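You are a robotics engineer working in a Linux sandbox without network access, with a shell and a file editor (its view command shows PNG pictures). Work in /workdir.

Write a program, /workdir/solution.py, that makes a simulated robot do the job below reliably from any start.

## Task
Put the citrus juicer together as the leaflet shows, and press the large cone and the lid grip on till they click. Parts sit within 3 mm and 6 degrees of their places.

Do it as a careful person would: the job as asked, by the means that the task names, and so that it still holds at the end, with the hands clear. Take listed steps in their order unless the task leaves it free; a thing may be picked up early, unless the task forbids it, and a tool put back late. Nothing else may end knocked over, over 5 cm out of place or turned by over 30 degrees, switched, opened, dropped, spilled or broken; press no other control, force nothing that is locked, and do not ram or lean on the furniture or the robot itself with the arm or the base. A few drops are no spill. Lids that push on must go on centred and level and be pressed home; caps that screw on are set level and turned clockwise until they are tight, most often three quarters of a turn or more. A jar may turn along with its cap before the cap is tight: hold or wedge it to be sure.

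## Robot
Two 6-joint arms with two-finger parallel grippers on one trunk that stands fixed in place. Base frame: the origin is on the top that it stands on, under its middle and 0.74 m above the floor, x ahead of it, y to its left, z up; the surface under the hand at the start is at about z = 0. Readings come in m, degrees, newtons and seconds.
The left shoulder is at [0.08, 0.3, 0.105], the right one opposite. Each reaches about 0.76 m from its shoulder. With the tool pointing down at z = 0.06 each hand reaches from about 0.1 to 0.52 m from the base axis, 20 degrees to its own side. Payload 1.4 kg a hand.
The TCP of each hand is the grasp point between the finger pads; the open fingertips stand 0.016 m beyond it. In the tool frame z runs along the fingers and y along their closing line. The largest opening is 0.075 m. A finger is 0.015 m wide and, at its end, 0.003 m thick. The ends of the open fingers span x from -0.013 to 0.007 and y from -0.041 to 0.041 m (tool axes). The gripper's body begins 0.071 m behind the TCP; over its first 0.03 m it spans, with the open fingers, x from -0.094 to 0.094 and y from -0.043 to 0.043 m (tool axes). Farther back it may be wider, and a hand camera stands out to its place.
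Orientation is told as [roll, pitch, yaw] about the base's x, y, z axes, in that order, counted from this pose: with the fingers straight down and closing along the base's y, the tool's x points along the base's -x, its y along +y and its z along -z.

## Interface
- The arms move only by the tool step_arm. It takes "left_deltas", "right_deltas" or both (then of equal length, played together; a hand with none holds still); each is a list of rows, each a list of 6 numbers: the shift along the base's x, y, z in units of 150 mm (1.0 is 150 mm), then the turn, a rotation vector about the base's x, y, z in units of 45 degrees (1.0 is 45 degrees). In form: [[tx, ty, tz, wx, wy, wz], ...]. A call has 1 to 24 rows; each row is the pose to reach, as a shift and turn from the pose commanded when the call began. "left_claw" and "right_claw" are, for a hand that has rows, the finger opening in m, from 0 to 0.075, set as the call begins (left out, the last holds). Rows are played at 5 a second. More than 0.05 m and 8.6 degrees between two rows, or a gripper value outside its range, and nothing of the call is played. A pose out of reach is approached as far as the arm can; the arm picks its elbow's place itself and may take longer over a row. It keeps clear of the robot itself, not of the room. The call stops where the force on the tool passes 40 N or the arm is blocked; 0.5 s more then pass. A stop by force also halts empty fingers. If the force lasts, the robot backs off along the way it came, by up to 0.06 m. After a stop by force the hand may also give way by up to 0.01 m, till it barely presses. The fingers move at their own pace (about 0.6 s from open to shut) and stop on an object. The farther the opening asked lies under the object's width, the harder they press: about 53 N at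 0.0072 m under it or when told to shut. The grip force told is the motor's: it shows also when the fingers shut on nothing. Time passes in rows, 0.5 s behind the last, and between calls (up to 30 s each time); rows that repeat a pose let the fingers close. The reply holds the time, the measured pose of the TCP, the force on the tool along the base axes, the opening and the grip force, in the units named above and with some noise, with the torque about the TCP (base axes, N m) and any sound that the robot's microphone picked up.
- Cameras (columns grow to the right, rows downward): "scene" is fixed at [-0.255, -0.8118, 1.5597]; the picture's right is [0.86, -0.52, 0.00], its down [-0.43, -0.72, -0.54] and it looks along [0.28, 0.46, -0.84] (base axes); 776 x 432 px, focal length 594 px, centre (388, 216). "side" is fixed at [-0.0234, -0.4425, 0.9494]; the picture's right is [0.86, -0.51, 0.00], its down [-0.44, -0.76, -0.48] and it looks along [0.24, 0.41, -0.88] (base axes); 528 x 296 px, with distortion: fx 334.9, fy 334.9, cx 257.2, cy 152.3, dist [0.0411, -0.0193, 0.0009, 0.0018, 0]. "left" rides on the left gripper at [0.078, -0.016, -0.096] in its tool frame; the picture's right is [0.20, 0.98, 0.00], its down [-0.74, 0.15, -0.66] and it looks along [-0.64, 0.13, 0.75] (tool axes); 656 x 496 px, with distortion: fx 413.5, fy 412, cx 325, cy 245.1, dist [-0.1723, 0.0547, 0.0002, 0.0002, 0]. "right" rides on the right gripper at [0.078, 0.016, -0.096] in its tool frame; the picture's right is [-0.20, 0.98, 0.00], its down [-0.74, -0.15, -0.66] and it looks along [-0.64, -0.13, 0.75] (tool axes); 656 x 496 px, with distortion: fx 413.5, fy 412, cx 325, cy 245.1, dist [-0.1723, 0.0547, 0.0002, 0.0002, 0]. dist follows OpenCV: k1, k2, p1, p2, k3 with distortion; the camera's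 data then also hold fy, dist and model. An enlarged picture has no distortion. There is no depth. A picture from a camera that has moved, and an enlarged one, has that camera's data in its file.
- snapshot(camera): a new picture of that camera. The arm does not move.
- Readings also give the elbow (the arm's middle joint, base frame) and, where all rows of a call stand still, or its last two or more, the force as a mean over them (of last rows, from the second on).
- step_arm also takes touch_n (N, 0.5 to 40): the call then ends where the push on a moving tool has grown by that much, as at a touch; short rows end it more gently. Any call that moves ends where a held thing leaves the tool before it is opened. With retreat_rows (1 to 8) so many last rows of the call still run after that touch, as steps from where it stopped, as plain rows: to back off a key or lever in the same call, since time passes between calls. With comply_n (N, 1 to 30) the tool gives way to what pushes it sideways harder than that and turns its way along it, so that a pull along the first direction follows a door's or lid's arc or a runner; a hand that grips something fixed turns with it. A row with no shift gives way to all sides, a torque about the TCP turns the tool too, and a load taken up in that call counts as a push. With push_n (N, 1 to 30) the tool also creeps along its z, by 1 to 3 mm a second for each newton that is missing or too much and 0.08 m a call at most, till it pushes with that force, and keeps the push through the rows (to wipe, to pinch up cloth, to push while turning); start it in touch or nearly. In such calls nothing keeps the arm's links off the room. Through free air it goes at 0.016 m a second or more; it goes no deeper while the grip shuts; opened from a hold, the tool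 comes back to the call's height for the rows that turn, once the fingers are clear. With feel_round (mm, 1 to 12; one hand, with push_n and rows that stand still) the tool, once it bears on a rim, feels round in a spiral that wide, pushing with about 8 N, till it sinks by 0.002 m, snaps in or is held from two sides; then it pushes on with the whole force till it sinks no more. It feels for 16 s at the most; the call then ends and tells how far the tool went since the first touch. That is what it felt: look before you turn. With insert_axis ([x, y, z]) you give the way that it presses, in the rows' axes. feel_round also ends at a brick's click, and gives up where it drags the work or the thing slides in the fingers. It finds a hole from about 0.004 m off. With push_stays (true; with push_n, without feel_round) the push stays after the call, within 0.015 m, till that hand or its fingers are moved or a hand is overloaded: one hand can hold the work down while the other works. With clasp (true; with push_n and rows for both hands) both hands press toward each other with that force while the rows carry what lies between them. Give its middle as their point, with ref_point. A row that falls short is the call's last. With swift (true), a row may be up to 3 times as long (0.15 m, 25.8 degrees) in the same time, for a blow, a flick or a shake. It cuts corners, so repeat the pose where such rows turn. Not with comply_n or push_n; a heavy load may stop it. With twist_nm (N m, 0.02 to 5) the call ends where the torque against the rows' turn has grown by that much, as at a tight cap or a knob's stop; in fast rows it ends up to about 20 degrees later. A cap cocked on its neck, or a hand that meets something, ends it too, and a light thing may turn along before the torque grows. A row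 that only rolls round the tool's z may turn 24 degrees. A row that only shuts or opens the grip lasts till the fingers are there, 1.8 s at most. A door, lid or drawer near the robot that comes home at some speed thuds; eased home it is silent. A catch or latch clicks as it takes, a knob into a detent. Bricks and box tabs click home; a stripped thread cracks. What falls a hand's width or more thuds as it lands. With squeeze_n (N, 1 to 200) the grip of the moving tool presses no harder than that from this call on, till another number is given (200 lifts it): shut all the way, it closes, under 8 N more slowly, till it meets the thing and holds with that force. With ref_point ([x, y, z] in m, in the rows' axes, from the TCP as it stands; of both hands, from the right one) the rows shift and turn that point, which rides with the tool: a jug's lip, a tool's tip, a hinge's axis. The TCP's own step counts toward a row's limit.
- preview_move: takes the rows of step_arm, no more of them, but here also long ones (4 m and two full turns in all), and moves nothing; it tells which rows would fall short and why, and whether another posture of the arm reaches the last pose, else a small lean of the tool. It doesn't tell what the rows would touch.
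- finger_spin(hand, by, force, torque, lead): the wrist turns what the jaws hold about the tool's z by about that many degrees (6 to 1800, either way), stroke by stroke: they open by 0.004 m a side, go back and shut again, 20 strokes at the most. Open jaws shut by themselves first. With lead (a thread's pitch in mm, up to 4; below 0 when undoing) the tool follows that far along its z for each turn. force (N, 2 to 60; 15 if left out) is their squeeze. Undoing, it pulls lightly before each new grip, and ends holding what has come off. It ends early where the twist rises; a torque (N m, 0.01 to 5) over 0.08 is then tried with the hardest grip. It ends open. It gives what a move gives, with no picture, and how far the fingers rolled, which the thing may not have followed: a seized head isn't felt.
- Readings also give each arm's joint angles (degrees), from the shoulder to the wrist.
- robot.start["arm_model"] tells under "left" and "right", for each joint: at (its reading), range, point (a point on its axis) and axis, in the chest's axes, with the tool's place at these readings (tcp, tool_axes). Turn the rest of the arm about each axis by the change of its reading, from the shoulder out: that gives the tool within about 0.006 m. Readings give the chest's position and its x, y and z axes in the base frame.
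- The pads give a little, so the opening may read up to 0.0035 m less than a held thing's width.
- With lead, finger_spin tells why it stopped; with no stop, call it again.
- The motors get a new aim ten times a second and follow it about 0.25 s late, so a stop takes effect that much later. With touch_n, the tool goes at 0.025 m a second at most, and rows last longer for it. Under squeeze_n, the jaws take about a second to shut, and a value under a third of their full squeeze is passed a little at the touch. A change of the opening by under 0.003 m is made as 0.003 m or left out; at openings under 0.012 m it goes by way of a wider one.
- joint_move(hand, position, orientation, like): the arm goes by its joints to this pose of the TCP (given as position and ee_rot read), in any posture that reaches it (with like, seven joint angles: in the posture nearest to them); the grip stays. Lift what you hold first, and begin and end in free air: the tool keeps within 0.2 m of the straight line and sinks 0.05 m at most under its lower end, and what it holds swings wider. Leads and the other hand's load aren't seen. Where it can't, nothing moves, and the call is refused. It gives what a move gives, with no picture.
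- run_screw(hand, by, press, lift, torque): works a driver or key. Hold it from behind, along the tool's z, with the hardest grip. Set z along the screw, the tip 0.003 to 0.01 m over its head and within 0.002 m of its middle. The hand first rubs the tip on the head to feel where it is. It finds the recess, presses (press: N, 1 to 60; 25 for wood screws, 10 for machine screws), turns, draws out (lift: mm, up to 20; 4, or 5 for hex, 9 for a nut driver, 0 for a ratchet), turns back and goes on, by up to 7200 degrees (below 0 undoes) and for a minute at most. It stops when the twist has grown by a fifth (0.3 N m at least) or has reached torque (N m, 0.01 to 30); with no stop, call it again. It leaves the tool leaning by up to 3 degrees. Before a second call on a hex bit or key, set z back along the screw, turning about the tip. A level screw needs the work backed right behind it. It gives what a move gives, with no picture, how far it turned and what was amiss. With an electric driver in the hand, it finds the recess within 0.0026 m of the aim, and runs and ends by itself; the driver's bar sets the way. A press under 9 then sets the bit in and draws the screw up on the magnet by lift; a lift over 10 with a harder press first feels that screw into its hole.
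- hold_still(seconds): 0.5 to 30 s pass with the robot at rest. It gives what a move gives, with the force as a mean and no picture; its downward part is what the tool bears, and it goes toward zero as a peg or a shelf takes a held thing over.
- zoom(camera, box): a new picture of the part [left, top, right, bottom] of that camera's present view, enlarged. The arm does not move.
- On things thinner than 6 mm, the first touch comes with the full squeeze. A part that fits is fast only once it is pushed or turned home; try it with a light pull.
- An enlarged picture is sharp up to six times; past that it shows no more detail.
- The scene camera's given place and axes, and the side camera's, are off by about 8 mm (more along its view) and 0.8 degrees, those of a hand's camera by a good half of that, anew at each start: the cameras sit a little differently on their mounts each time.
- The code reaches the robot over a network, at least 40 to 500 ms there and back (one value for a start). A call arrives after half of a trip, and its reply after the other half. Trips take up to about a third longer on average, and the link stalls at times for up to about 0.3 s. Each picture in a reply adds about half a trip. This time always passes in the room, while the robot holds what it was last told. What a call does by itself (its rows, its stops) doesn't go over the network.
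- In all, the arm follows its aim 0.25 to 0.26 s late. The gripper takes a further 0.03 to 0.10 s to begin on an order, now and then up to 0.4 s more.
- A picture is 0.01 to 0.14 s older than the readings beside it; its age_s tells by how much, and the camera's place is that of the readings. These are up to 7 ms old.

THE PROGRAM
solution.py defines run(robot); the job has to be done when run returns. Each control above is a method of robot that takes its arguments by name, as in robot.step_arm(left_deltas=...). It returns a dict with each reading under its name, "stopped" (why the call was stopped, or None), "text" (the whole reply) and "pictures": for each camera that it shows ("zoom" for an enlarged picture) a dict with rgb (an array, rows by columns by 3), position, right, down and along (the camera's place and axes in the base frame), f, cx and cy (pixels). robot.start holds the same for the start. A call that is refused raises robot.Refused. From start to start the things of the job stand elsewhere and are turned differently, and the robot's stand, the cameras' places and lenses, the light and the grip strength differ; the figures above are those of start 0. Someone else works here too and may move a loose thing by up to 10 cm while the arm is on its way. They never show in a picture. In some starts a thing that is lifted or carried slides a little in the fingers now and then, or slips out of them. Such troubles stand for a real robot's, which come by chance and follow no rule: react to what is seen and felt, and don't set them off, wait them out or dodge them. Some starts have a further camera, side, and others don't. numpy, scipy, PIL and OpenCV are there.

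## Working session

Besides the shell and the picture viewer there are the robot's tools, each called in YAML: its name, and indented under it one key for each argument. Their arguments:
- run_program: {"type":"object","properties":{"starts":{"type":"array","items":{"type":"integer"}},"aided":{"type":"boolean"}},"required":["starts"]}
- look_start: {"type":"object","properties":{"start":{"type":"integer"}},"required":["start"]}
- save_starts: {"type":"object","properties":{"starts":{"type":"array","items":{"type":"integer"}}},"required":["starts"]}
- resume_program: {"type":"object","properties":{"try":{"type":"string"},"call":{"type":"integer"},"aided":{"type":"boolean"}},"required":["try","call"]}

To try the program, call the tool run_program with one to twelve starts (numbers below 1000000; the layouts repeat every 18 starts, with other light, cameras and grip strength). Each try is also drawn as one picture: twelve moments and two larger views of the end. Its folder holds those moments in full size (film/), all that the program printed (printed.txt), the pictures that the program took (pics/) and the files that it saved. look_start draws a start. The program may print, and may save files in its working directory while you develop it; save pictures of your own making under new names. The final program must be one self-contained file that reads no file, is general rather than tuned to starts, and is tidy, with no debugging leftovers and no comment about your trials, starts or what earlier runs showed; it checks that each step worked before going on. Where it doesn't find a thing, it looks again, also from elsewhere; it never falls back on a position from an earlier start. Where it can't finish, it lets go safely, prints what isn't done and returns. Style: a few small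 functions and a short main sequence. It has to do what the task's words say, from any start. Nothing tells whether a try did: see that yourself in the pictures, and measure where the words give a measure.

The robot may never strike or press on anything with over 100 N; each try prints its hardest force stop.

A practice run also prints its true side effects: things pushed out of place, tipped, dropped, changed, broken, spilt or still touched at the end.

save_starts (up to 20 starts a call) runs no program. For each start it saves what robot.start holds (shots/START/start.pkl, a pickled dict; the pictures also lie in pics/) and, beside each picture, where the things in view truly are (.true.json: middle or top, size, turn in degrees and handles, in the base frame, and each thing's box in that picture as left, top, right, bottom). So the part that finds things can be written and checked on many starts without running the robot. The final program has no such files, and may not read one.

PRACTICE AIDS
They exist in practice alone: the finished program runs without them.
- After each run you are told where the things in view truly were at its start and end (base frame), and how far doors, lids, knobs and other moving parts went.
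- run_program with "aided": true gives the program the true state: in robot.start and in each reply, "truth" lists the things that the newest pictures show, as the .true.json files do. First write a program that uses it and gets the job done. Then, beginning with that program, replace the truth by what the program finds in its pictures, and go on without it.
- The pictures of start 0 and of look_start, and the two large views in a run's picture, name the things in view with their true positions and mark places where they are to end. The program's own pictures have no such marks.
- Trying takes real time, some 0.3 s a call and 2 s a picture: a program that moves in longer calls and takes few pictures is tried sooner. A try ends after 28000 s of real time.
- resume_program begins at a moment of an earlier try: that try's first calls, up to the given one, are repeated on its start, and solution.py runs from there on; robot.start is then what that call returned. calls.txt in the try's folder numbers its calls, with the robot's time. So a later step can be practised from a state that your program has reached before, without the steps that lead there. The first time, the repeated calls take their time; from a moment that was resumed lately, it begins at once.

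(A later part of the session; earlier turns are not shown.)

```bash
cd /workdir && cat src/a_*.py src/b_*.py src/c_*.py
```

```text
"""Put the citrus juicer together with two arms.

Every part is found by fitting its outline to the pictures of the hand cameras. One Kalman filter
holds the parts' poses and the errors of the arms' readings. One arm carries each part to the
juicer while the other watches from the side; the part is lined up by both cameras, lowered by
touch, and checked before the next one is fetched.
"""
import contextlib
import itertools
from collections import namedtuple

import cv2
import numpy as np
from numpy.linalg import inv, norm
from scipy.linalg import block_diag
from scipy.spatial import ConvexHull
from scipy.spatial.transform import Rotation

X, Y, Z = np.eye(3)
DEG = np.pi / 180
RANDOM = np.random.default_rng(0)


class Setback(Exception):
    """A step did not work out."""


# ---------------------------------------------------------------- geometry

def unit(v):
    return v / np.maximum(norm(v, axis=-1, keepdims=True), 1e-12)


def skew(v):
    return np.cross(np.eye(3), np.asarray(v)[..., None, :])


def pose(turn=(0, 0, 0), shift=(0, 0, 0)):
    """4 x 4 poses from rotation vectors and shifts."""
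    turn, shift = np.broadcast_arrays(np.asarray(turn, float), shift)
    k, angle = skew(unit(turn)), norm(turn, axis=-1)[..., None, None]
    at = np.zeros(turn.shape[:-1] + (4, 4))
    at[..., :3, :3] = np.eye(3) + np.sin(angle) * k + (1 - np.cos(angle)) * k @ k
    at[..., :3, 3], at[..., 3, 3] = shift, 1
    return at


def framed(axes, origin):
    """The pose with these three axes."""
    return pose(Rotation.from_matrix(np.transpose(axes)).as_rotvec(), origin)


def raised(at, height):
    return pose(shift=np.multiply.outer(height, Z)) @ at


def apply(at, points):
    return points @ at[:3, :3].T + at[:3, 3]


def change(before, after):
    """Shifts and rotation vectors that lead from poses to poses."""
    turn = after[..., :3, :3] @ before[..., :3, :3].swapaxes(-1, -2)
    turn = Rotation.from_matrix(turn.reshape(-1, 3, 3)).as_rotvec().reshape(turn.shape[:-1])
    return np.concatenate([after[..., :3, 3] - before[..., :3, 3], turn], -1)


def changed(at, step, centre=None):
    """The pose after shifts and turns about a point, by default its origin."""
    centre = at[:3, 3] if centre is None else centre
    return pose(step[..., 3:], centre + step[..., :3]) @ pose(shift=-centre) @ at


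def adjoint(at):
    """Maps a small shift and turn in a frame's own axes to the world's axes and origin."""
    turn = at[:3, :3]
    return np.block([[turn, skew(at[:3, 3]) @ turn], [np.zeros((3, 3)), turn]])


def angle_between(a, b):
    return np.arctan2(norm(np.cross(a, b)), a @ b)


def turn_between(a, b):
    return unit(np.cross(a, b)) * angle_between(a, b)


def pointing(bearing, tilt):
    """Tool poses whose fingers lean by tilt from straight down toward a bearing."""
    return pose(np.multiply.outer(bearing, Z)) @ pose(np.multiply.outer(np.pi - tilt, Y))


def eased(count):
    """Shares of a way that begin and end gently."""
    return (1 - np.cos(np.pi * np.arange(1, count + 1) / count)) / 2


def grid(*values):
    """All combinations of the values, one array for each."""
    return [a.ravel() for a in np.meshgrid(*values, indexing='ij')]


AROUND = unit(np.array([way for way in itertools.product((-1, 0, 1), repeat=3) if any(way)]))


class Solid:
    """The convex hull of some corners."""

    def __init__(self, corners):
        hull = ConvexHull(corners)
        self.corners, self.planes = corners[hull.vertices], np.unique(hull.equations.round(6), axis=0)
        shares = np.array([(i, j, 4 - i - j) for i in range(5) for j in range(5 - i)]) / 4
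        self.skin = np.unique((shares @ corners[hull.simplices]).reshape(-1, 3).round(4), axis=0)
        self.bounds = np.vstack([self.planes, np.c_[AROUND, -(corners @ AROUND.T).max(0)]])

    def gaps(self, points):
        """About how far points are from it, and never farther."""
        return (points @ self.bounds[:, :3].T + self.bounds[:, 3]).max(-1)

    def hides(self, points, eye):
        near, far = (p @ self.planes[:, :3].T + self.planes[:, 3] - .001 for p in (points, eye))
        cut = near / np.where(near == far, 1e-9, near - far)
        enter = np.where(near > 0, np.where(far < 0, cut, 2), 0).max(-1)
        return enter < np.where((far > 0) & (near <= 0), cut, 1).min(-1)


def box(*spans):
    return Solid(np.column_stack(grid(*spans)) / 1000)


class Shape:
    """A solid of revolution. outline: (radius, height, weight of that ring as an edge) in mm, from
    the bottom outward, up and inward again. lines: further edges, as (weight, chain of points).
    sure: the least share of its edges that a picture of it shows. tube: its lines are this thick."""

    def __init__(self, outline, lines=(), sure=.5, clear=False, smooth=True, tube=0, tint=None):
        outline = np.array(outline, float)
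        self.rz, self.weights = outline[:, :2] / 1000, outline[:, 2]
        self.sure, self.clear, self.smooth, self.tube, self.keyed = sure, clear, smooth, tube / 1000, bool(lines)
        self.radius, self.height = self.rz.max(0)
        self.size, self.tint = max(self.radius, self.height / 2), tint
        self.grain = np.clip(self.radius / 16, .0015, .003)
        self.normals = unit(np.diff(self.rz, axis=0)[:, ::-1] * [1, -1])
        chains = [(weight, np.array(chain) / 1000) for weight, chain in lines]
        self.lines = [(weight, a, b) for weight, chain in chains for a, b in zip(chain, chain[1:])]
        self.skin = self.surface()
        ways = np.vstack([self.ring(1, z, 12, 0)[:, :3] for z in (-3, 0, 3)])
        self.hull = Solid(self.skin[(self.skin @ ways.T).argmax(0)])
        self.envelope = np.vstack([self.ring(norm(self.skin[:, :2], axis=1).max() + .008, z, 12, 0)[:, :3]
                                   for z in (-.008, self.height + .008)])

    def surface(self):
        """Points all over the shape."""
        rz = np.vstack([np.linspace(a, b, int(norm(b - a) / .008) + 2)[:-1]
                        for a, b in zip(self.rz, self.rz[1:])])
        rings = [self.ring(r, z, int(r * 700) + 6, 0)[:, :3] for r, z in rz]
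        lines = [np.linspace(a, b, 5) + way * self.tube / 2 for _, a, b in self.lines for way in (X, Y, Z, -Y, -Z)]
        return np.vstack(lines if self.tube else rings + lines[::5])

    @staticmethod
    def ring(r, z, count, weight):
        a = np.linspace(0, 2 * np.pi, count, endpoint=False)
        c, s, one = np.cos(a), np.sin(a), np.ones(count)
        return np.c_[r * c, r * s, z * one, -s, c, 0 * one, weight * one]

    def edges(self, eye):
        """Points, directions and weights of the edges for an eye, all in the shape's frame."""
        gap = self.size / 14
        found = []
        for i, ((r, z), weight) in enumerate(zip(self.rz, self.weights)):
            ring = self.ring(r, z, int(np.clip(2 * np.pi * r / gap, 30, 80)), weight)
            if self.smooth and not self.clear and 0 < i < len(self.normals):
                sight = np.c_[unit(ring[:, :2]) @ eye[:2] - r, eye[2] - ring[:, 2]]
                ring[(sight @ self.normals[i - 1]) * (sight @ self.normals[i]) < 0, 6] = 1
            found.append(ring[ring[:, 6] > 0])
        for weight, a, b in self.straight_edges(eye):
            count = max(int(norm(b - a) / gap + .8), 2)
            along = (np.arange(count)[:, None] + .5) / count
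            found.append(np.c_[a + along * (b - a), np.tile(np.r_[unit(b - a), weight], (count, 1))])
        found = np.vstack(found)
        if not self.clear:
            found = found[~self.hides(found[:, :3], eye)]
        return found[:, :3], found[:, 3:6], found[:, 6]

    def straight_edges(self, eye):
        """Its lines, and those along which its outer faces turn away from the eye."""
        if self.tube:
            return [(weight, *(np.array([a, b]) + side * self.tube * unit(np.cross(b - a, eye - a))))
                    for weight, a, b in self.lines for side in (.5, -.5)]
        lines = list(self.lines)
        for a, b, (nr, nz) in zip(self.rz, self.rz[1:], self.normals):
            c = (nr * a[0] - nz * (eye[2] - a[1])) / max(nr * np.hypot(*eye[:2]), 1e-9)
            if self.smooth and nr > .1 and abs(c) < 1:
                for t in np.arctan2(eye[1], eye[0]) + np.array([1, -1]) * np.arccos(c):
                    lines.append((1, *(np.array([r * np.cos(t), r * np.sin(t), z]) for r, z in (a, b))))
        return lines

    def hides(self, points, eye):
        """Which of the points lie behind the solid."""
        ray = unit(eye - points)
        p = points + ray * .0012 + unit(points * [1, 1, 0]) * 5e-5
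        (r0, z0), (r1, z1) = self.rz[:-1].T, self.rz[1:].T
        z1 = np.where(z1 == z0, z0 + 1e-6, z1)
        slope = (r1 - r0) / (z1 - z0)
        r, dr = r0 + slope * (p[:, 2:] - z0), slope * ray[:, 2:]
        a = (ray[:, :2] ** 2).sum(1)[:, None] - dr * dr
        b = (ray[:, :2] * p[:, :2]).sum(1)[:, None] - r * dr
        c = (p[:, :2] ** 2).sum(1)[:, None] - r * r
        hidden = np.zeros(len(p), bool)
        with np.errstate(invalid='ignore', divide='ignore'):
            for sign in (1, -1):
                t = (-b + sign * np.sqrt(b * b - a * c)) / a
                z = p[:, 2:] + t * ray[:, 2:]
                hidden |= ((t > 0) & ((z - z0) * (z - z1) <= 0)).any(1)
        return hidden

    def middle(self, at):
        return apply(at, Z * self.height / 2)

    def sample(self, at):
        """Some sixty points of its skin."""
        return apply(at, self.skin[::len(self.skin) // 60 + 1])

    def resting(self, tilt, bearing=0.):
        """The pose in which it lies on the table, tilted toward a bearing, with its middle over the origin."""
        at = pose(Z * bearing) @ pose(Y * tilt)
        return pose(shift=-np.r_[self.middle(at)[:2], apply(at, self.skin)[:, 2].min()]) @ at

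    def tilts(self):
        """The tilts other than upright at which it can lie."""
        hull = ConvexHull(np.vstack([self.rz, self.rz * [-1, 1]]))
        centre, found = np.array([0, self.skin[:, 2].mean()]), []
        for (a, b), (nr, nz, _) in zip(hull.points[hull.simplices], hull.equations):
            if nr > -1e-6 and nz > -.99 and -.1 < (centre - a) @ (b - a) / norm(b - a) ** 2 < 1.1 and norm(b - a) > .009:
                found.append(np.arctan2(abs(nr), -nz))
        return found


# ---------------------------------------------------------------- the parts and the hand (mm)

def hexagon(across, z):
    corners = np.arange(30, 391, 60) * DEG
    return np.c_[np.cos(corners), np.sin(corners), np.ones(7)] * [across / 3 ** .5, across / 3 ** .5, z]


# tints: the logarithms of red to green and of green to blue, and how far each may be off
GREEN, YELLOW, ORANGE = ((-.45, .6), (.25, .4)), ((.2, 1.2), (.17, .55)), ((.62, .85), (.2, .4))

BASE = Shape([(0, 0, 0), (73, 0, 0), (73.6, 3, 1), (74.4, 10, 1), (75, 19, 0), (68.7, 55.3, 1),
              (12.7, 55.3, 1), (12.7, 73.4, 0), (11.5, 75, .5), (0, 75, 0)])
SOCKET = Shape([(0, 0, 0), (12.7, 0, 1), (12.7, 18.1, .3), (11.5, 19.7, .5), (0, 19.7, 0)],
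               lines=[(2, hexagon(13, 19.7))], sure=.35)
SHAFT = Shape([(0, 0, 0), (6, 3, 0), (6, 105, 0), (4, 108, 0), (0, 108, 0)], smooth=False,
              lines=[(1, pair) for pair in zip(hexagon(12, 3)[:6], hexagon(12, 105))]
              + [(1, hexagon(8, 108)), (1, hexagon(12, 105))])
HOLDER = Shape([(0, 0, 0), (10.5, 0, 1), (10.5, 25, 1), (7.5, 25, 0), (7.5, 0, 0)])
RACKED_SHAFT = Shape([(0, 0, 0), (10.5, 0, .5), (10.5, 25, .5), (6.6, 25, 0), (6.6, 105, 0), (4, 108, .5), (0, 108, 0)])
JUG = Shape([(14.4, 0, .3), (65.9, 0, 1), (76.25, 84.5, 1), (73.85, 84.5, 1), (63.4, 3.8, 1),
             (17.2, 3.8, .5), (17.2, 53.6, 1), (14.4, 53.6, .5)], sure=.3, clear=True)
HANDLE = Shape([(0, 0, 0), (60, 84, 0)], clear=True, tube=11, sure=.3,
               lines=[(1, [(77, 0, 71), (98, 0, 71), (108, 0, 60), (103, 0, 32), (92, 0, 23), (71, 0, 23)])])
COLLAR = Shape([(7.85, 8.3, 0), (17.6, 8.3, 0), (17.6, 0, 1), (22.3, 0, 1), (22.3, 12.8, 1), (7.85, 12.8, 1),
                (7.85, 8.3, 1)], tint=GREEN)
STRAINER = Shape([(7.6, 0, 0), (61.2, 0, 1), (71.7, 14, 0), (71.7, 20.4, 0), (79.2, 20.4, 1), (79.2, 40, 1),
                  (76.2, 40, 1), (76.2, 26.4, .5), (68.6, 25, 0), (68.6, 13, .5), (58.8, 2.8, 0),
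                  (7.6, 2.8, 1), (7.6, 0, 0)])
DISC = Shape([(0, 0, 0), (54, 0, 1), (54, 2.4, 1), (16, 2.6, .5), (16, 16.5, 1), (7.7, 16.5, 1), (7.7, 0, 0)],
             tint=YELLOW)
SMALL_CONE = Shape([(0, 0, 0), (27.1, 0, 1), (27.1, 2.5, 1), (21.1, 2.5, .3), (21.1, 11.4, 0), (18.6, 24.2, 0),
                    (10.9, 38.8, 0), (3.3, 45.9, 0), (0, 45.9, 0)], tint=YELLOW)
LARGE_CONE = Shape([(0, 0, 0), (29.2, 0, 1), (29.2, 12, .3), (25.55, 28.2, 0), (15.3, 47.3, 0),
                    (2.8, 58.4, 0), (0, 58.4, 0)], tint=ORANGE)
LID = Shape([(80.5, 0, 0), (83.5, .3, 1), (83.5, 10.1, 1), (76.4, 12.9, .5), (66.2, 40.5, .5), (40, 57.6, .5),
             (15.1, 58.5, 0), (15.1, 60.8, 1), (6.7, 60.8, .5), (6.7, 74, 1), (0, 74, 0)], sure=.4, clear=True)
GRIP = Shape([(0, 13, 0), (7, 13, 0), (7, 0, 1), (12, 0, 1), (12, 5.9, .1), (15.95, 11.05, .2),
              (15.95, 21.1, 1), (0, 21.1, 0)], tint=ORANGE)

# pinch: radius, height and width of the place where it is held. gape: how much wider the fingers open.
# host: the part that it meets first. bed: the one that centres it in the end.
# entry, seat: heights of its foot over the base's foot where it meets its host and where it ends.
Design = namedtuple('Design', 'name shape pinch host bed entry seat weight gape hexagon click',
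                    defaults=(.2, .02, False, False))
STEPS = [Design('shaft', SHAFT, (0, .085, .012), 'socket', 'socket', .075, .055, hexagon=True),
         Design('jug', JUG, (0, .043, .0344), 'shaft', 'base', .163, .0553, weight=2.5),
         Design('collar', COLLAR, (0, .009, .045), 'shaft', 'jug', .1565, .1022),
         Design('strainer', STRAINER, (.078, .035, .003), 'shaft', 'base', .163, .1195, weight=1),
         Design('pulp disc', DISC, (0, .0116, .032), 'shaft', 'strainer', .163, .1232),
         Design('small cone', SMALL_CONE, (0, .0125, .042), 'shaft', 'pulp disc', .163, .1394, gape=.009,
                hexagon=True),
         Design('large cone', LARGE_CONE, (0, .009, .059), 'small cone', 'small cone', .185, .1433, click=True),
         Design('lid', LID, (0, .071, .0134), 'strainer', 'strainer', .1595, .1525, weight=1, gape=.011),
         Design('lid grip', GRIP, (0, .0165, .0323), 'lid', 'lid', .2265, .2135, click=True)]

FINGER_EDGE = np.array([(6.5, 18.3, -38), (6.2, 7.55, -11.7), (5.9, 2.8, 15.7), (5.5, .2, 16), (-5.4, .2, 15.9),
                        (-18.2, .2, 1.5), (-50, 2.2, -35)])
OPEN_FINGERS = Shape([(0, -20, 0), (20, 0, 0)], clear=True, smooth=False,
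                     lines=[(1, (FINGER_EDGE + [0, 37.5, 0]) * [1, side, 1]) for side in (1, -1)])
FINGER = np.array([(6, 0, 16), (6, 3, 16), (-6, 0, 16), (-6, 3, 16), (8, 26, -52), (-92, 0, -47),
                   (-92, 27, -47), (8, 0, -71), (8, 27, -71), (-92, 0, -71), (-92, 27, -71)]) / 1000
FINGERS = [Solid(FINGER * [1, side, 1]) for side in (1, -1)]
HAND = [box((-94, 10), (-50, 50), (-101, -66)), box((-80, -8), (-35, 35), (-200, -100))]
CAMERA = box((-15, 15), (-15, 15), (-22, 6))
LINK = box((-32, 32), (-32, 32), (-32, 32))
POST = Shape([(0, 0, 0), (50, 0, 0), (30, 100, 0), (30, 500, 0)])
PAD = .011
WIDEST = .075


# ---------------------------------------------------------------- fitting shapes to pictures

Edges = namedtuple('Edges', 'points uv normal weight pull')
Fit = namedtuple('Fit', 'score at cov edges')


class View:
    """A pinhole camera, the things that may stand in its way, and perhaps its picture."""

    def __init__(self, at, f, centre, size, rgb=None):
        self.at, self.f, self.centre, self.size, self.rgb = at, f, np.array(centre), np.array(size), rgb
        self.blockers, self.maps = [], {}
        if rgb is not None:
            self.smooth = cv2.GaussianBlur(rgb.astype(np.float32), (0, 0), 1.)

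    def project(self, points):
        local = apply(inv(self.at), points)
        return self.centre + self.f * local[..., :2] / np.maximum(local[..., 2:], .001)

    def depth(self, point):
        return (point - self.at[:3, 3]) @ self.at[:3, 2]

    def along(self, shape, at, across, deep):
        """Covariance of a pose that is known within across, but within deep along the line of sight."""
        ray = unit(shape.middle(at) - self.at[:3, 3])
        return loose(across, 6 * DEG) + block_diag(np.outer(ray, ray) * deep ** 2, np.zeros((3, 3)))

    def frames(self, points, margin=0.):
        """Which points lie within the picture, or within a margin of it."""
        slack = margin * self.f / np.maximum(self.depth(points), .1)[:, None]
        return (abs(self.project(points) - self.size / 2) < self.size / 2 - 4 + slack).all(1)

    def shows(self, points):
        free = self.frames(points)
        for solid, at in self.blockers:
            back = inv(at)
            free[free] = ~solid.hides(apply(back, points[free]), apply(back, self.at[:3, 3]))
        return free

    def sample(self, uv):
        return cv2.remap(self.smooth, uv.astype(np.float32), None, cv2.INTER_LINEAR,
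                         borderMode=cv2.BORDER_REPLICATE)

    def edges(self, shape, at):
        """The edges of a shape that the view shows. pull: how far each moves along its normal
        for a shift and a turn of the shape about its middle."""
        points, ways, weights = shape.edges(apply(inv(at), self.at[:3, 3]))
        points, ways = apply(at, points), ways @ at[:3, :3].T
        free = self.shows(points)
        points, ways, weights = points[free], ways[free], weights[free]
        uv = self.project(points)
        tangent = (self.project(points + 1e-5 * ways) - uv) / 1e-5
        normal = unit(tangent[:, ::-1] * [1, -1])
        pull = np.stack([((self.project(points + 1e-5 * e) - uv) * normal).sum(1) / 1e-5 for e in (X, Y, Z)], 1)
        weights = weights * np.minimum(1, 2 * norm(tangent, axis=1) / norm(pull, axis=1))
        return Edges(points, uv, normal, weights, np.c_[pull, np.cross(points - shape.middle(at), pull)])

    def edge_maps(self, scale):
        """For twelve directions, where an edge across that direction stands out in the picture, shrunk by scale."""
        if scale not in self.maps:
            small = cv2.resize(self.smooth, None, fx=scale, fy=scale, interpolation=cv2.INTER_AREA)
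            gx, gy = (cv2.Sobel(small, cv2.CV_32F, i, 1 - i) / 8 for i in (1, 0))
            total = (gx * gx + gy * gy).sum(2)
            strength = total / (total + (small.mean(2) + 20) / 16)
            ways = [np.float32(((gx * np.cos(a) + gy * np.sin(a)) ** 2).sum(2) / (total + 1e-6)) ** 8 * strength
                    for a in np.arange(12) * 15 * DEG]
            self.maps[scale] = np.pad([cv2.GaussianBlur(way, (0, 0), 1) - cv2.GaussianBlur(way, (0, 0), 3)
                                       for way in ways], ((0, 0), (1, 1), (1, 1)))
        return self.maps[scale]

    def matches(self, shape, at, shifts):
        """Roughly how well the shape's edges match the picture at each shift from a pose."""
        edges, depth = self.edges(shape, at), self.depth(shape.middle(at))
        if edges.weight.sum() < 10 or depth < .05:
            return np.zeros(len(shifts))
        scale = min(1., 2 ** (np.round(2 * np.log2(depth / (self.f * shape.grain))) / 2))
        maps, every = self.edge_maps(scale), slice(None, None, len(edges.uv) // 120 + 1)
        uv = (self.project(edges.points[every] + shifts[:, None]) + .5) * scale + 1
        u, v = np.clip(uv, 0, np.array(maps.shape[:0:-1]) - 1).astype(int).transpose(2, 0, 1)
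        way = np.round(np.arctan2(*edges.normal[every].T[::-1]) / (15 * DEG)).astype(int) % 12
        return maps[way, v, u] @ edges.weight[every] / edges.weight[every].sum()

    def tinted(self, shape, uv, own=None):
        """How near the picture's colour at these pixels is to the shape's, from 0 to 1. Red at its limit
        may truly be more, and the pixels taken for the shape's own tell of a slight colour cast."""
        if shape.tint is None:
            return np.ones(uv.shape[:-1])
        rgb = self.sample(uv)
        off = -np.diff(np.log(rgb + 8)) - shape.tint[0]
        off[..., 0] -= (rgb[..., 0] > 240) * off[..., 0].clip(-.35, 0)
        off /= shape.tint[1]
        if own is not None and own.any():
            off -= np.median(off[own], 0).clip(-.3, .3)
        return np.exp(-.5 * (off ** 2).sum(-1) ** 2)

    def overlap(self, shape, at):
        """How well a shape's silhouette and the patch of its colour cover each other, from 0 to 1."""
        if shape.tint is None:
            return 1.
        outline = self.project(apply(at, shape.skin))
        spread = np.linspace(-.65, .65, 50) * np.ptp(outline, axis=0).max()
        uv = (outline.min(0) + outline.max(0)) / 2 + np.column_stack(grid(spread, spread))
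        inside = (np.c_[uv, np.ones(len(uv))] @ ConvexHull(outline).equations.T).max(1) < 0
        colour = self.tinted(shape, uv[None], inside[None])[0] > .4
        return (inside & colour).sum() / (inside | colour).sum()


def edge_peaks(view, uv, normal, reach, count):
    """Offsets along the normals and strengths (0 to 1) of the picture's edges near each pixel."""
    offsets = np.arange(-reach - 2, reach + 3.)
    tangent = normal[:, ::-1] * [1, -1]
    line = uv[:, None] + offsets[:, None] * normal[:, None]
    strips = np.stack([view.sample(line + k * tangent[:, None]) for k in (-3, -1, 1, 3)])
    level = np.sqrt(strips.mean((0, 3))[:, 1:-1] + 20) / 12
    rise = norm((strips[:, :, 2:] - strips[:, :, :-2]).mean(0), axis=2) / 2 / level
    drift = norm((strips[2:] - strips[:2]).mean(0)[:, 1:-1], axis=2) / 4 / level
    left, mid, right = rise[:, :-2], rise[:, 1:-1], rise[:, 2:]
    peak = (mid >= left) & (mid > right) & (mid > 2 * drift[:, 1:-1])
    where = offsets[2:-2] + .5 * (left - right) / np.minimum(left - 2 * mid + right, -1e-6)
    strength = peak * (mid ** 2 / (mid ** 2 + 4) + .02 * np.log1p(mid)) / 1.08
    best = np.argsort(-strength, axis=1)[:, :count]
    return np.take_along_axis(where, best, 1), np.take_along_axis(strength, best, 1)


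def agreement(moves, where, strength, width):
    """For trial moves of the edge points: the support by the best edge of the picture, and its offset."""
    support = strength * np.exp(-.5 * ((where - moves[..., None]) / width) ** 2)
    best = support.argmax(-1)[..., None]
    return support.max(-1), np.take_along_axis(np.broadcast_to(where, support.shape), best, -1)[..., 0]


def fit(view, shape, guess, doubt):
    """Fit a shape's edges to a view, from a guess with this covariance of shift and turn.
    The score is the share of the edges that were found."""
    root = np.linalg.cholesky(doubt)
    at, done, fine = guess, np.zeros(6), max(.8, view.f / 2500)
    for trials, scale in ((120, 1), (40, .3), (1, 0), (1, 0)):
        _, uv, normal, weight, pull = view.edges(shape, at)
        if weight.sum() < 10:
            return Fit(0, guess, doubt, 0)
        pull = pull @ root
        play = np.percentile(norm(pull, axis=1), 80) * scale
        where, strength = edge_peaks(view, uv, normal, int(np.clip(2.5 * play, 4, 90)), 8 if scale else 3)
        steps = RANDOM.normal(size=(trials, 6)) * scale * (np.arange(trials) > 0)[:, None]
        for width in np.geomspace(max(play / 3, 1.5 * fine), fine, 7):
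            support, offset = agreement(steps @ pull.T, where, strength, width)
            w = support * weight / (3 * width) ** 2
            info = (w[:, None] * pull.T) @ pull + np.eye(6)
            steps = np.linalg.solve(info, ((w * offset) @ pull - done)[..., None])[..., 0]
        score = agreement(steps @ pull.T, where, strength, 1.3 * fine)[0] @ weight / weight.sum()
        best = np.argmax(score - .004 * ((steps + done) ** 2).sum(1))
        at, done = changed(at, root @ steps[best], shape.middle(at)), done + steps[best]
    return Fit(score[best], at, root @ inv(info[best]) @ root.T, weight.sum())


def peaks(scores, places, apart, count):
    """The indices of the best scores whose places lie well apart."""
    scores, found = scores.copy(), []
    while len(found) < count and scores.max() > 0:
        found.append(scores.argmax())
        scores[norm(places - places[found[-1]], axis=1) < apart] = 0
    return found


def likely_shifts(view, shape, guess, reach, plane):
    """Three poses, shifted along two axes by up to reach, at which the shape's edges match best."""
    steps = np.arange(-reach, reach, 1.2 * shape.grain)
    shifts = np.column_stack(grid(steps, steps)) @ plane
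    return [pose(shift=shifts[i]) @ guess for i in peaks(view.matches(shape, guess, shifts), shifts, .008, 3)]


def loose(shift, turn):
    """Covariance of a pose that is known this well."""
    return np.diag(np.r_[[shift] * 3, [turn] * 3] ** 2)


def best_fit(fits):
    return max(fits, key=lambda found: found.score)
```

```bash
cd /workdir && cat src/d_*.py src/e_*.py
```

```text
# ---------------------------------------------------------------- what is known

class Belief:
    """A Kalman filter over the errors of all poses. An owner's sway is the Jacobian of its pose."""

    def __init__(self):
        self.cov, self.owners = np.zeros((0, 0)), []

    def enrol(self, owner, spread):
        owner.slots = len(self.cov) + np.arange(len(spread))
        self.cov = block_diag(self.cov, np.diag(np.square(spread)))
        self.owners.append(owner)

    def widen(self, slots, spread, keep=1.):
        self.cov[slots] *= keep
        self.cov[:, slots] *= keep
        self.cov[slots, slots] += np.square(spread)

    def surprise(self, jacobian, miss, noise):
        return miss @ np.linalg.solve(jacobian @ self.cov @ jacobian.T + noise, miss)

    def update(self, jacobian, miss, noise):
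        total = jacobian @ self.cov @ jacobian.T + noise
        gain = np.linalg.solve(total, jacobian @ self.cov).T
        self.cov -= gain @ total @ gain.T
        self.cov = (self.cov + self.cov.T) / 2
        for owner in self.owners:
            owner.correct(gain[owner.slots] @ miss)


class Placed:
    """Something whose pose is known relative to its carrier: an arm, a part, or None for the table."""

    def __init__(self, belief, spread, carrier=None, local=None):
        self.belief, self.carrier, self.local = belief, carrier, local
        belief.enrol(self, spread)

    def place(self):
        return self.carrier.place() @ self.local if self.carrier else self.local

    def sway(self):
        sway = self.carrier.sway() if self.carrier else np.zeros((6, len(self.belief.cov)))
        sway[:, self.slots] += adjoint(self.place())
        return sway

    def correct(self, step):
        if self.local is not None:
            self.local = self.local @ pose(step[3:], step[:3])

    def put(self, at):
        self.local = inv(self.carrier.place()) @ at if self.carrier else at


class Part(Placed):
    """A shape, and what is known of its pose."""

    def __init__(self, belief, name, shape, design=None, carrier=None, local=None):
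        super().__init__(belief, np.full(6, 2e-4), carrier, local)
        self.name, self.shape, self.design = name, shape, design
        self.trust, self.clicked, self.last_seen = 0., False, None

    @property
    def known(self):
        return self.local is not None and (not isinstance(self.carrier, Part) or self.carrier.known)

    def middle(self):
        return self.shape.middle(self.place())

    def sample(self):
        return self.shape.sample(self.place())

    def forget(self):
        self.last_seen, self.carrier, self.local = self.place(), None, None

    def unsettle(self, shift, turn, keep=1.):
        self.belief.widen(self.slots, [shift] * 3 + [turn] * 3, keep)

    def hand_to(self, carrier):
        """From now on it moves with another carrier."""
        at, before = self.place(), self.sway()
        self.carrier = carrier
        self.put(at)
        transfer = np.eye(len(self.belief.cov))
        transfer[self.slots] += adjoint(inv(at)) @ (before - self.sway())
        self.belief.cov = transfer @ self.belief.cov @ transfer.T

    def lies_at(self, height, give, level=None):
        """Tell the belief how high its lowest point is, within give, and that it is upright within level."""
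        at = self.place()
        jacobian = (adjoint(pose(shift=-at[:3, 3])) @ self.sway())[2:5]
        miss = np.r_[height - apply(at, self.shape.skin)[:, 2].min(), turn_between(at[:3, 2], Z)[:2]]
        self.belief.update(jacobian, miss, np.diag([give, level or 99, level or 99]) ** 2)


def camera_pose(picture):
    return framed([picture[axis] for axis in ('right', 'down', 'along')], picture['position'])


class Eye(Placed):
    """A camera, on an arm or fixed in the room."""

    def __init__(self, cell, name, arm=None):
        super().__init__(cell.belief, np.array([.008, .008, .012, .014, .014, .014]) * (.57 if arm else 1), arm)
        self.cell, self.name, self.lens = cell, name, cell.robot.start['pictures'][name]
        self.size = np.array(self.lens['rgb'].shape[1::-1])
        self.put(camera_pose(self.lens))
        self.as_read = self.local

    def picture(self, points=None):
        """A picture without distortion, enlarged to these points."""
        low, high = np.zeros(2), self.size
        if points is not None:
            local = apply(inv(self.place()), points)
            ray = np.clip(local[:, :2] / np.maximum(local[:, 2:], .01), -1, 1)
            r2, (k1, k2) = (ray ** 2).sum(1, keepdims=True), self.lens.get('dist', (0, 0))[:2]
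            uv = ray * (1 + k1 * r2 + k2 * r2 ** 2) * self.lens['f'] + [self.lens['cx'], self.lens['cy']]
            half = self.size / 2 * np.clip((np.ptp(uv, axis=0) / self.size).max(), 1 / 6, 1)
            centre = np.clip((uv.min(0) + uv.max(0)) / 2, half, self.size - half)
            low, high = centre - half, centre + half
        shot = self.cell.call('zoom', camera=self.name, box=[int(v) for v in (*low, *high)])['pictures']['zoom']
        if self.carrier:
            self.carrier.note(camera_pose(shot) @ inv(self.as_read), self.carrier.joints)
        return View(self.place(), shot['f'], (shot['cx'] - .5, shot['cy'] - .5), shot['rgb'].shape[1::-1], shot['rgb'])

    def aim(self, view, part):
        """Bring a view's pose and blockers up to date for a look at a part."""
        view.at, view.blockers = self.place(), self.cell.blockers(self, part)

    def jacobian(self, part):
        """How the errors shift and turn a part as this camera sees it."""
        return adjoint(pose(shift=-part.middle())) @ (part.sway() - self.sway())

    def doubt(self, part):
        jacobian = self.jacobian(part)
        return jacobian @ self.belief.cov @ jacobian.T

    def surround(self, part, margin):
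        """Points around all the room that a part may take up."""
        margin += 2.5 * np.sqrt(np.diag(self.doubt(part))[:3].max())
        ways = np.vstack([np.eye(3), -np.eye(3)]) * margin
        return (apply(part.place(), part.shape.hull.corners)[:, None] + ways).reshape(-1, 3)

    def look(self, *parts, reach=0.):
        """Measure parts in one close picture. The last is sought within reach of where it is expected.
        Tells whether the picture shows that one."""
        view = self.picture(np.vstack([self.surround(part, .004 + reach * .7) for part in parts]))
        for part in parts[:-1]:
            self.measure(view, part)
        return self.measure(view, parts[-1], reach)

    def finds(self, part):
        """Look for a part where it is expected, and then as far as someone may have moved it."""
        return self.look(part, reach=.02) or self.look(part, reach=.11)

    def measure(self, view, part, reach=0.):
        self.aim(view, part)
        shape, guess, doubt = part.shape, part.place(), 3 * self.doubt(part) + loose(.001, DEG)
        spread = np.sqrt(np.diag(doubt)[:3].max())
        found = fit(view, shape, guess, doubt)
        if spread > .008 or (reach and found.score < shape.sure + .15):
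            plane = view.at[:3, :2].T if isinstance(part.carrier, Arm) else np.array([X, Y])
            guesses = likely_shifts(view, shape, guess, min(max(reach, 1.5 * spread), .11), plane)
            fits = [fit(view, shape, at, view.along(shape, at, .006, max(spread, reach / 6))) for at in guesses]
            found = best_fit([found] + [far for far in fits if far.score > found.score + .04])
        coloured = part.carrier is not None or not found.score or view.overlap(shape, found.at) > .3
        return coloured and self.absorb(part, found, sought=reach > 0)

    def absorb(self, part, found, sought=True):
        """Let a fit correct the belief, if it is good enough to be the part. A part of the juicer
        is taken to be far from its place only if it was sought, and then the whole juicer is."""
        if found.score < .8 * part.shape.sure:
            return False
        middle = part.shape.middle(found.at)
        miss = np.r_[middle - part.middle(), change(part.place(), found.at)[3:]]
        ray = middle - self.place()[:3, 3]
        deep = .007 * ray + .002 * unit(ray) * (part.design is not None)
        noise = found.cov + loose(2.5e-4, .4 * DEG) + block_diag(np.outer(deep, deep), np.zeros((3, 3)))
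        if not part.shape.keyed:
            noise[3:, 3:] += np.outer(found.at[:3, 2], found.at[:3, 2])
        if self.belief.surprise(self.jacobian(part), miss, noise) > 20:
            shift, turn, base = norm(miss[:3]), norm(miss[3:]), self.cell.base
            if part not in (*self.cell.stack, self.cell.socket):
                part.unsettle(shift, turn)
            elif sought:
                self.belief.widen(base.slots[[0, 1, 5]], [shift, shift, turn])
                if part.design:
                    part.unsettle(.002, 2 * DEG)
            else:
                return False
        self.belief.update(self.jacobian(part), miss, noise)
        return True

    def find_turn(self, part, period):
        """Find how a part is turned about its axis."""
        view = self.picture(apply(part.place(), part.shape.envelope))
        self.aim(view, part)
        doubt, axis = 3 * self.doubt(part) + loose(.001, DEG), part.place()[:3, 2]
        doubt[3:, 3:] += np.outer(axis, axis) * (5 * DEG) ** 2
        found = best_fit(fit(view, part.shape, part.place() @ pose(Z * turn), doubt)
                         for turn in np.arange(0, period, 10 * DEG))
        if found.score >= part.shape.sure:
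            part.local = part.local @ pose(Z * change(np.eye(4), inv(part.place()) @ found.at)[5])
            self.belief.widen(part.slots[5:], .2, 0)
        return self.absorb(part, found)


# ---------------------------------------------------------------- the arms

JOINTS = [0, 1, 3, 4, 5, 6]
NOD, FLEX = ([1], [2]), ([3, 4], [0, 1])  # the shoulder for height, the wrist for the two ways across
FRICTION = np.array([.25, .85, .75, .7, .5, .5]) * DEG
STIFFNESS = np.array([80, 80, 80, 10, 10, 10])
SLACK = np.array([.12, .12, .15, .25, .25, .25]) * DEG
ELBOW_STRAIGHT = 20 * DEG


class Chain:
    """The kinematics of an arm as its readings have them."""

    def __init__(self, start, side):
        model, chest = start['arm_model'][side], framed(start['chest axes'], start['chest position'])
        self.zero, self.limits = np.radians(model['at'])[JOINTS], np.radians(model['range'])[JOINTS]
        self.limits[2, 0] = ELBOW_STRAIGHT
        self.points = apply(chest, np.array(model['point'])[JOINTS])
        self.axes = unit(np.array(model['axis'])[JOINTS]) @ chest[:3, :3].T
        self.tool = chest @ framed(model['tool_axes'], model['tcp'])
        self.screws = np.zeros((6, 4, 4))
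        self.screws[:, :3, :3], self.screws[:, :3, 3] = skew(self.axes), np.cross(self.points, self.axes)

    def forward(self, joints):
        """Tool poses, joint axes and joint places."""
        angles = (joints - self.zero)[..., None, None]
        links = np.eye(4) + np.sin(angles) * self.screws + (1 - np.cos(angles)) * (self.screws @ self.screws)
        for i in range(1, 6):
            links[..., i, :, :] = links[..., i - 1, :, :] @ links[..., i, :, :]
        axes, points = ((links[..., :3, :3] @ v[..., None])[..., 0] for v in (self.axes, self.points))
        return links[..., 5, :, :] @ self.tool, axes, points + links[..., :3, 3]

    def solve(self, goals, seed=None):
        """Joint angles for tool poses, and how far they are from their limits (-1: out of reach)."""
        joints = np.tile(self.zero if seed is None else seed, goals.shape[:-2] + (1,))
        if seed is None:
            wrist = goals[..., :3, 3] - .16 * goals[..., :3, 2] - self.points[0]
            joints[..., 0] = np.arctan2(wrist[..., 1], wrist[..., 0]) * self.axes[0, 2]
        for _ in range(16):
            at, axes, points = self.forward(joints)
            miss = change(at, goals) * [1, 1, 1, .2, .2, .2]
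            if abs(miss).max() < 2e-5:
                break
            pull = np.concatenate([np.cross(axes, at[..., None, :3, 3] - points), .2 * axes], -1)
            step = np.linalg.solve(pull @ pull.swapaxes(-1, -2) + 1e-5 * np.eye(6), pull @ miss[..., None])[..., 0]
            step /= np.maximum(1, 2 * abs(step).max(-1, keepdims=True))
            joints = np.clip(joints + step, *self.limits.T)
        room = np.minimum(joints - self.limits[:, 0], self.limits[:, 1] - joints).min(-1)
        return joints, np.where(norm(miss, axis=-1) < .001, room, -1)


class Arm:
    """An arm. Its true pose is its reading with the errors of its stand and of its joints."""

    def __init__(self, cell, side):
        self.cell, self.side, self.chain = cell, side, Chain(cell.robot.start, side)
        self.shoulder, self.joints, self.load = self.chain.points[0], self.chain.zero, None
        self.stand, self.offsets, self.slack = np.eye(4), np.zeros(6), np.zeros(6)
        self.friction = np.outer([-1, 1], FRICTION)
        cell.belief.enrol(self, np.r_[[.004] * 3, [.01] * 3, [.012] * 3, [.04] * 3, SLACK])
        self.read(cell.robot.start)
        self.aimed, self.eye = self.joints, Eye(cell, side, self)
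        self.fingers = Part(cell.belief, 'fingers', OPEN_FINGERS, carrier=self, local=np.eye(4))

    def read(self, reply):
        turn = Rotation.from_euler('xyz', reply[self.side + '_ee_rot'], degrees=True).as_rotvec()
        at = pose(turn, reply[self.side + '_position']) @ pointing(0, 0)
        self.note(at, np.radians(reply[self.side + '_joint angles'])[JOINTS])
        self.opening, self.squeezes = reply[self.side + '_grip_width'], reply[self.side + '_grasp_force'] > 10

    def note(self, at, joints):
        """Take in a new reading of the tool's pose. The joints' slack changes as they move."""
        joints = self.chain.solve(at, joints)[0]
        keep = np.exp(-max(norm(joints - self.joints) - .002, 0) / .4)
        self.cell.belief.widen(self.slots[12:], SLACK * np.sqrt(1 - keep ** 2), keep)
        self.joints, self.slack = joints, self.slack * keep

    def posture(self, joints):
        """True tool pose, joint axes and joint places for these readings."""
        at, axes, points = self.chain.forward(joints + self.offsets + self.slack)
        return self.stand @ at, axes @ self.stand[:3, :3].T, apply(self.stand, points)

    def place(self):
        return self.posture(self.joints)[0]

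    def solve(self, goals, near=False):
        """Readings that bring the tool truly to these poses, and their room to the limits."""
        error = self.offsets + self.slack
        joints, room = self.chain.solve(inv(self.stand) @ goals, self.joints + error if near else None)
        return joints - error, room - abs(error[2])

    def sway(self):
        _, axes, points = self.posture(self.joints)
        turns = np.c_[np.cross(points, axes), axes].T
        sway = np.zeros((6, len(self.cell.belief.cov)))
        sway[:, self.slots] = np.hstack([adjoint(pose(shift=self.shoulder)), turns, turns])
        return sway

    def correct(self, step):
        self.stand = changed(self.stand, step[:6], self.shoulder)
        self.offsets, self.slack = self.offsets + step[6:12], self.slack + step[12:]

    def bearing(self, point):
        return np.arctan2(*(point - self.shoulder)[1::-1])

    def nodded(self, joints, angle):
        """A posture, raised by the shoulder."""
        return joints - np.eye(6)[1] * angle

    def turned(self, joints, outward):
        """A posture, turned by an angle from straight ahead toward the arm's own side."""
        return np.r_[np.sign(self.shoulder[1]) * self.chain.axes[0, 2] * outward, joints[1:]]

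    def solids(self, opening):
        """Fingers, hand and camera, each with its pose in the tool's frame."""
        fingers = [(finger, pose(shift=Y * side * opening / 2)) for finger, side in zip(FINGERS, (1, -1))]
        return fingers + [(solid, np.eye(4)) for solid in HAND] + [(CAMERA, self.eye.local)]

    def skeleton(self, joints):
        """The tool's pose, and the line through the links up to the motor that juts out of the wrist."""
        tool, axes, points = self.posture(joints)
        return tool, np.vstack([points[:5], points[4] + .03 * axes[4] * np.sign(axes[4] @ (points[4] - points[5]))])

    def body(self):
        """The solids of the hand and the links, each with its pose."""
        tool, pivots = self.skeleton(self.joints)
        links = [Solid(np.vstack([a + LINK.corners, b + LINK.corners])) for a, b in zip(pivots, pivots[1:])]
        return [(solid, tool @ at) for solid, at in self.solids(self.opening)] + [(link, np.eye(4)) for link in links]

    def command(self, aims, opening=None, **options):
        """Send the joints' aims, one for each row."""
        aims = np.clip(aims, *(self.chain.limits + [DEG / 2, -DEG / 2]).T)
        if opening is not None:
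            options[self.side + '_claw'] = float(np.clip(opening, 0, WIDEST))
        for rows in np.array_split(aims, (len(aims) + 23) // 24):
            poses = self.chain.forward(np.vstack([self.aimed, rows]))[0]
            deltas = change(poses[0], poses[1:]) / np.repeat([.15, 45 * DEG], 3)
            reply = self.cell.call('step_arm', **{self.side + '_deltas': deltas.tolist()}, **options)
            stop = reply['stopped'] or ('out of reach' in reply['text'] and 'a pose is out of reach')
            self.aimed = self.joints if stop else rows[-1]
            if self.load and self.opening < .6 * self.load.design.pinch[2] - .001:
                part, self.load = self.load, None
                self.cell.lose(part)
                raise Setback(f'the {part.name} slipped out')
            if stop or 'leant on' in reply['text']:
                raise Setback(stop or 'an arm touched something')

    def play(self, path, opening=None, free=True):
        """Follow a path of readings, each joint aimed past it by what its friction holds back.
        In free air, what the joints end off the path tells their friction better; if that is much,
        something is in the way, and the arm goes back."""
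        weight, lead, aims = self.load.design.weight if self.load else 0, np.zeros(6), []
        for step, joints in zip(np.diff([self.joints, *path], axis=0), path):
            lead = np.clip(lead + 10 * step, *self.friction)
            aims.append(joints + lead + self.strain(joints, weight))
        self.command(self.ramp(aims[0])[:-1] + aims + [aims[-1], aims[-1], aims[-1] - lead], opening)
        if free and norm((self.posture(path[-1])[0] - self.place())[:3, 3]) > .025:
            self.play(path[norm(path - self.joints, axis=1).argmin()::-1], free=False)
            raise Setback('something is in the way')
        if free:
            self.friction += (self.friction == lead) * (path[-1] - self.joints) / 4
            self.friction = np.clip(self.friction, np.outer([-1.7, .3], FRICTION), np.outer([-.3, 1.7], FRICTION))

    def strain(self, joints, force):
        """How far past a posture the soft joints are aimed to bear a downward force at the pads."""
        tool, axes, points = self.chain.forward(joints)
        return np.cross(axes, apply(tool, PAD * Z) - points)[:, 2] * force / STIFFNESS

    def ramp(self, aim):
        """Small steps from the last aim to another."""
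        return list(np.linspace(self.aimed, aim, int(abs(aim - self.aimed).sum() / (4 * DEG)) + 2)[1:])

    def glide(self, goal, stride=.008, free=True):
        """Move the tool in a straight line."""
        step = change(self.place(), goal)
        count = int(max(norm(step[:3]) / stride, norm(step[3:]) / (3 * DEG))) + 3
        path, room = self.solve(changed(self.place(), np.outer(eased(count), step)), near=True)
        if room[-1] < -.5:
            raise Setback('a pose is out of reach')
        self.play(path, free=free)

    def nudge(self, point, shift, joints, ways):
        """Shift a point that moves with the tool by a few joints alone, which spares the others' friction."""
        _, axes, points = self.posture(self.joints)
        pull, step = np.cross(axes, point - points)[np.ix_(joints, ways)], np.zeros(6)
        step[joints] = np.linalg.lstsq(pull.T, shift[ways], rcond=.2)[0]
        self.play(self.joints + np.outer(eased(3 + int(norm(shift[ways]) / .002)), step), free=False)

    def settle(self, goal, within, spot=PAD * Z, free=True):
        """Glide to a pose, and nudge a spot of the tool's frame to where it should be. Tells what is left."""
        for _ in range(6):
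            point = apply(self.place(), spot)
            miss = apply(goal, spot) - point
            if norm(miss[:2]) > .003 or abs(miss[2]) > .006 or norm(change(self.place(), goal)[3:]) > 2 * DEG:
                self.glide(goal, .005, free)
            elif abs(miss[2]) > within + .001:
                self.nudge(point, miss, *NOD)
            elif norm(miss[:2]) > within:
                self.nudge(point, miss, *FLEX)
            else:
                break
        return norm(apply(goal, spot) - apply(self.place(), spot))

    def relax(self):
        self.command(self.ramp(self.joints) + [self.joints])

    def grip(self, opening, **options):
        """Rest where the arm is, and move the fingers."""
        self.command(self.ramp(self.joints) + [self.joints] * 5, opening, **options)

    def bear_down(self, tool, force):
        """Push the pads straight down from a tool pose, by the give of the joints."""
        joints = self.solve(tool, near=True)[0]
        lead = self.strain(joints, -force)
        aim = joints + lead + np.clip(lead, -FRICTION, FRICTION)
        self.command(self.ramp(aim) + [aim])
```

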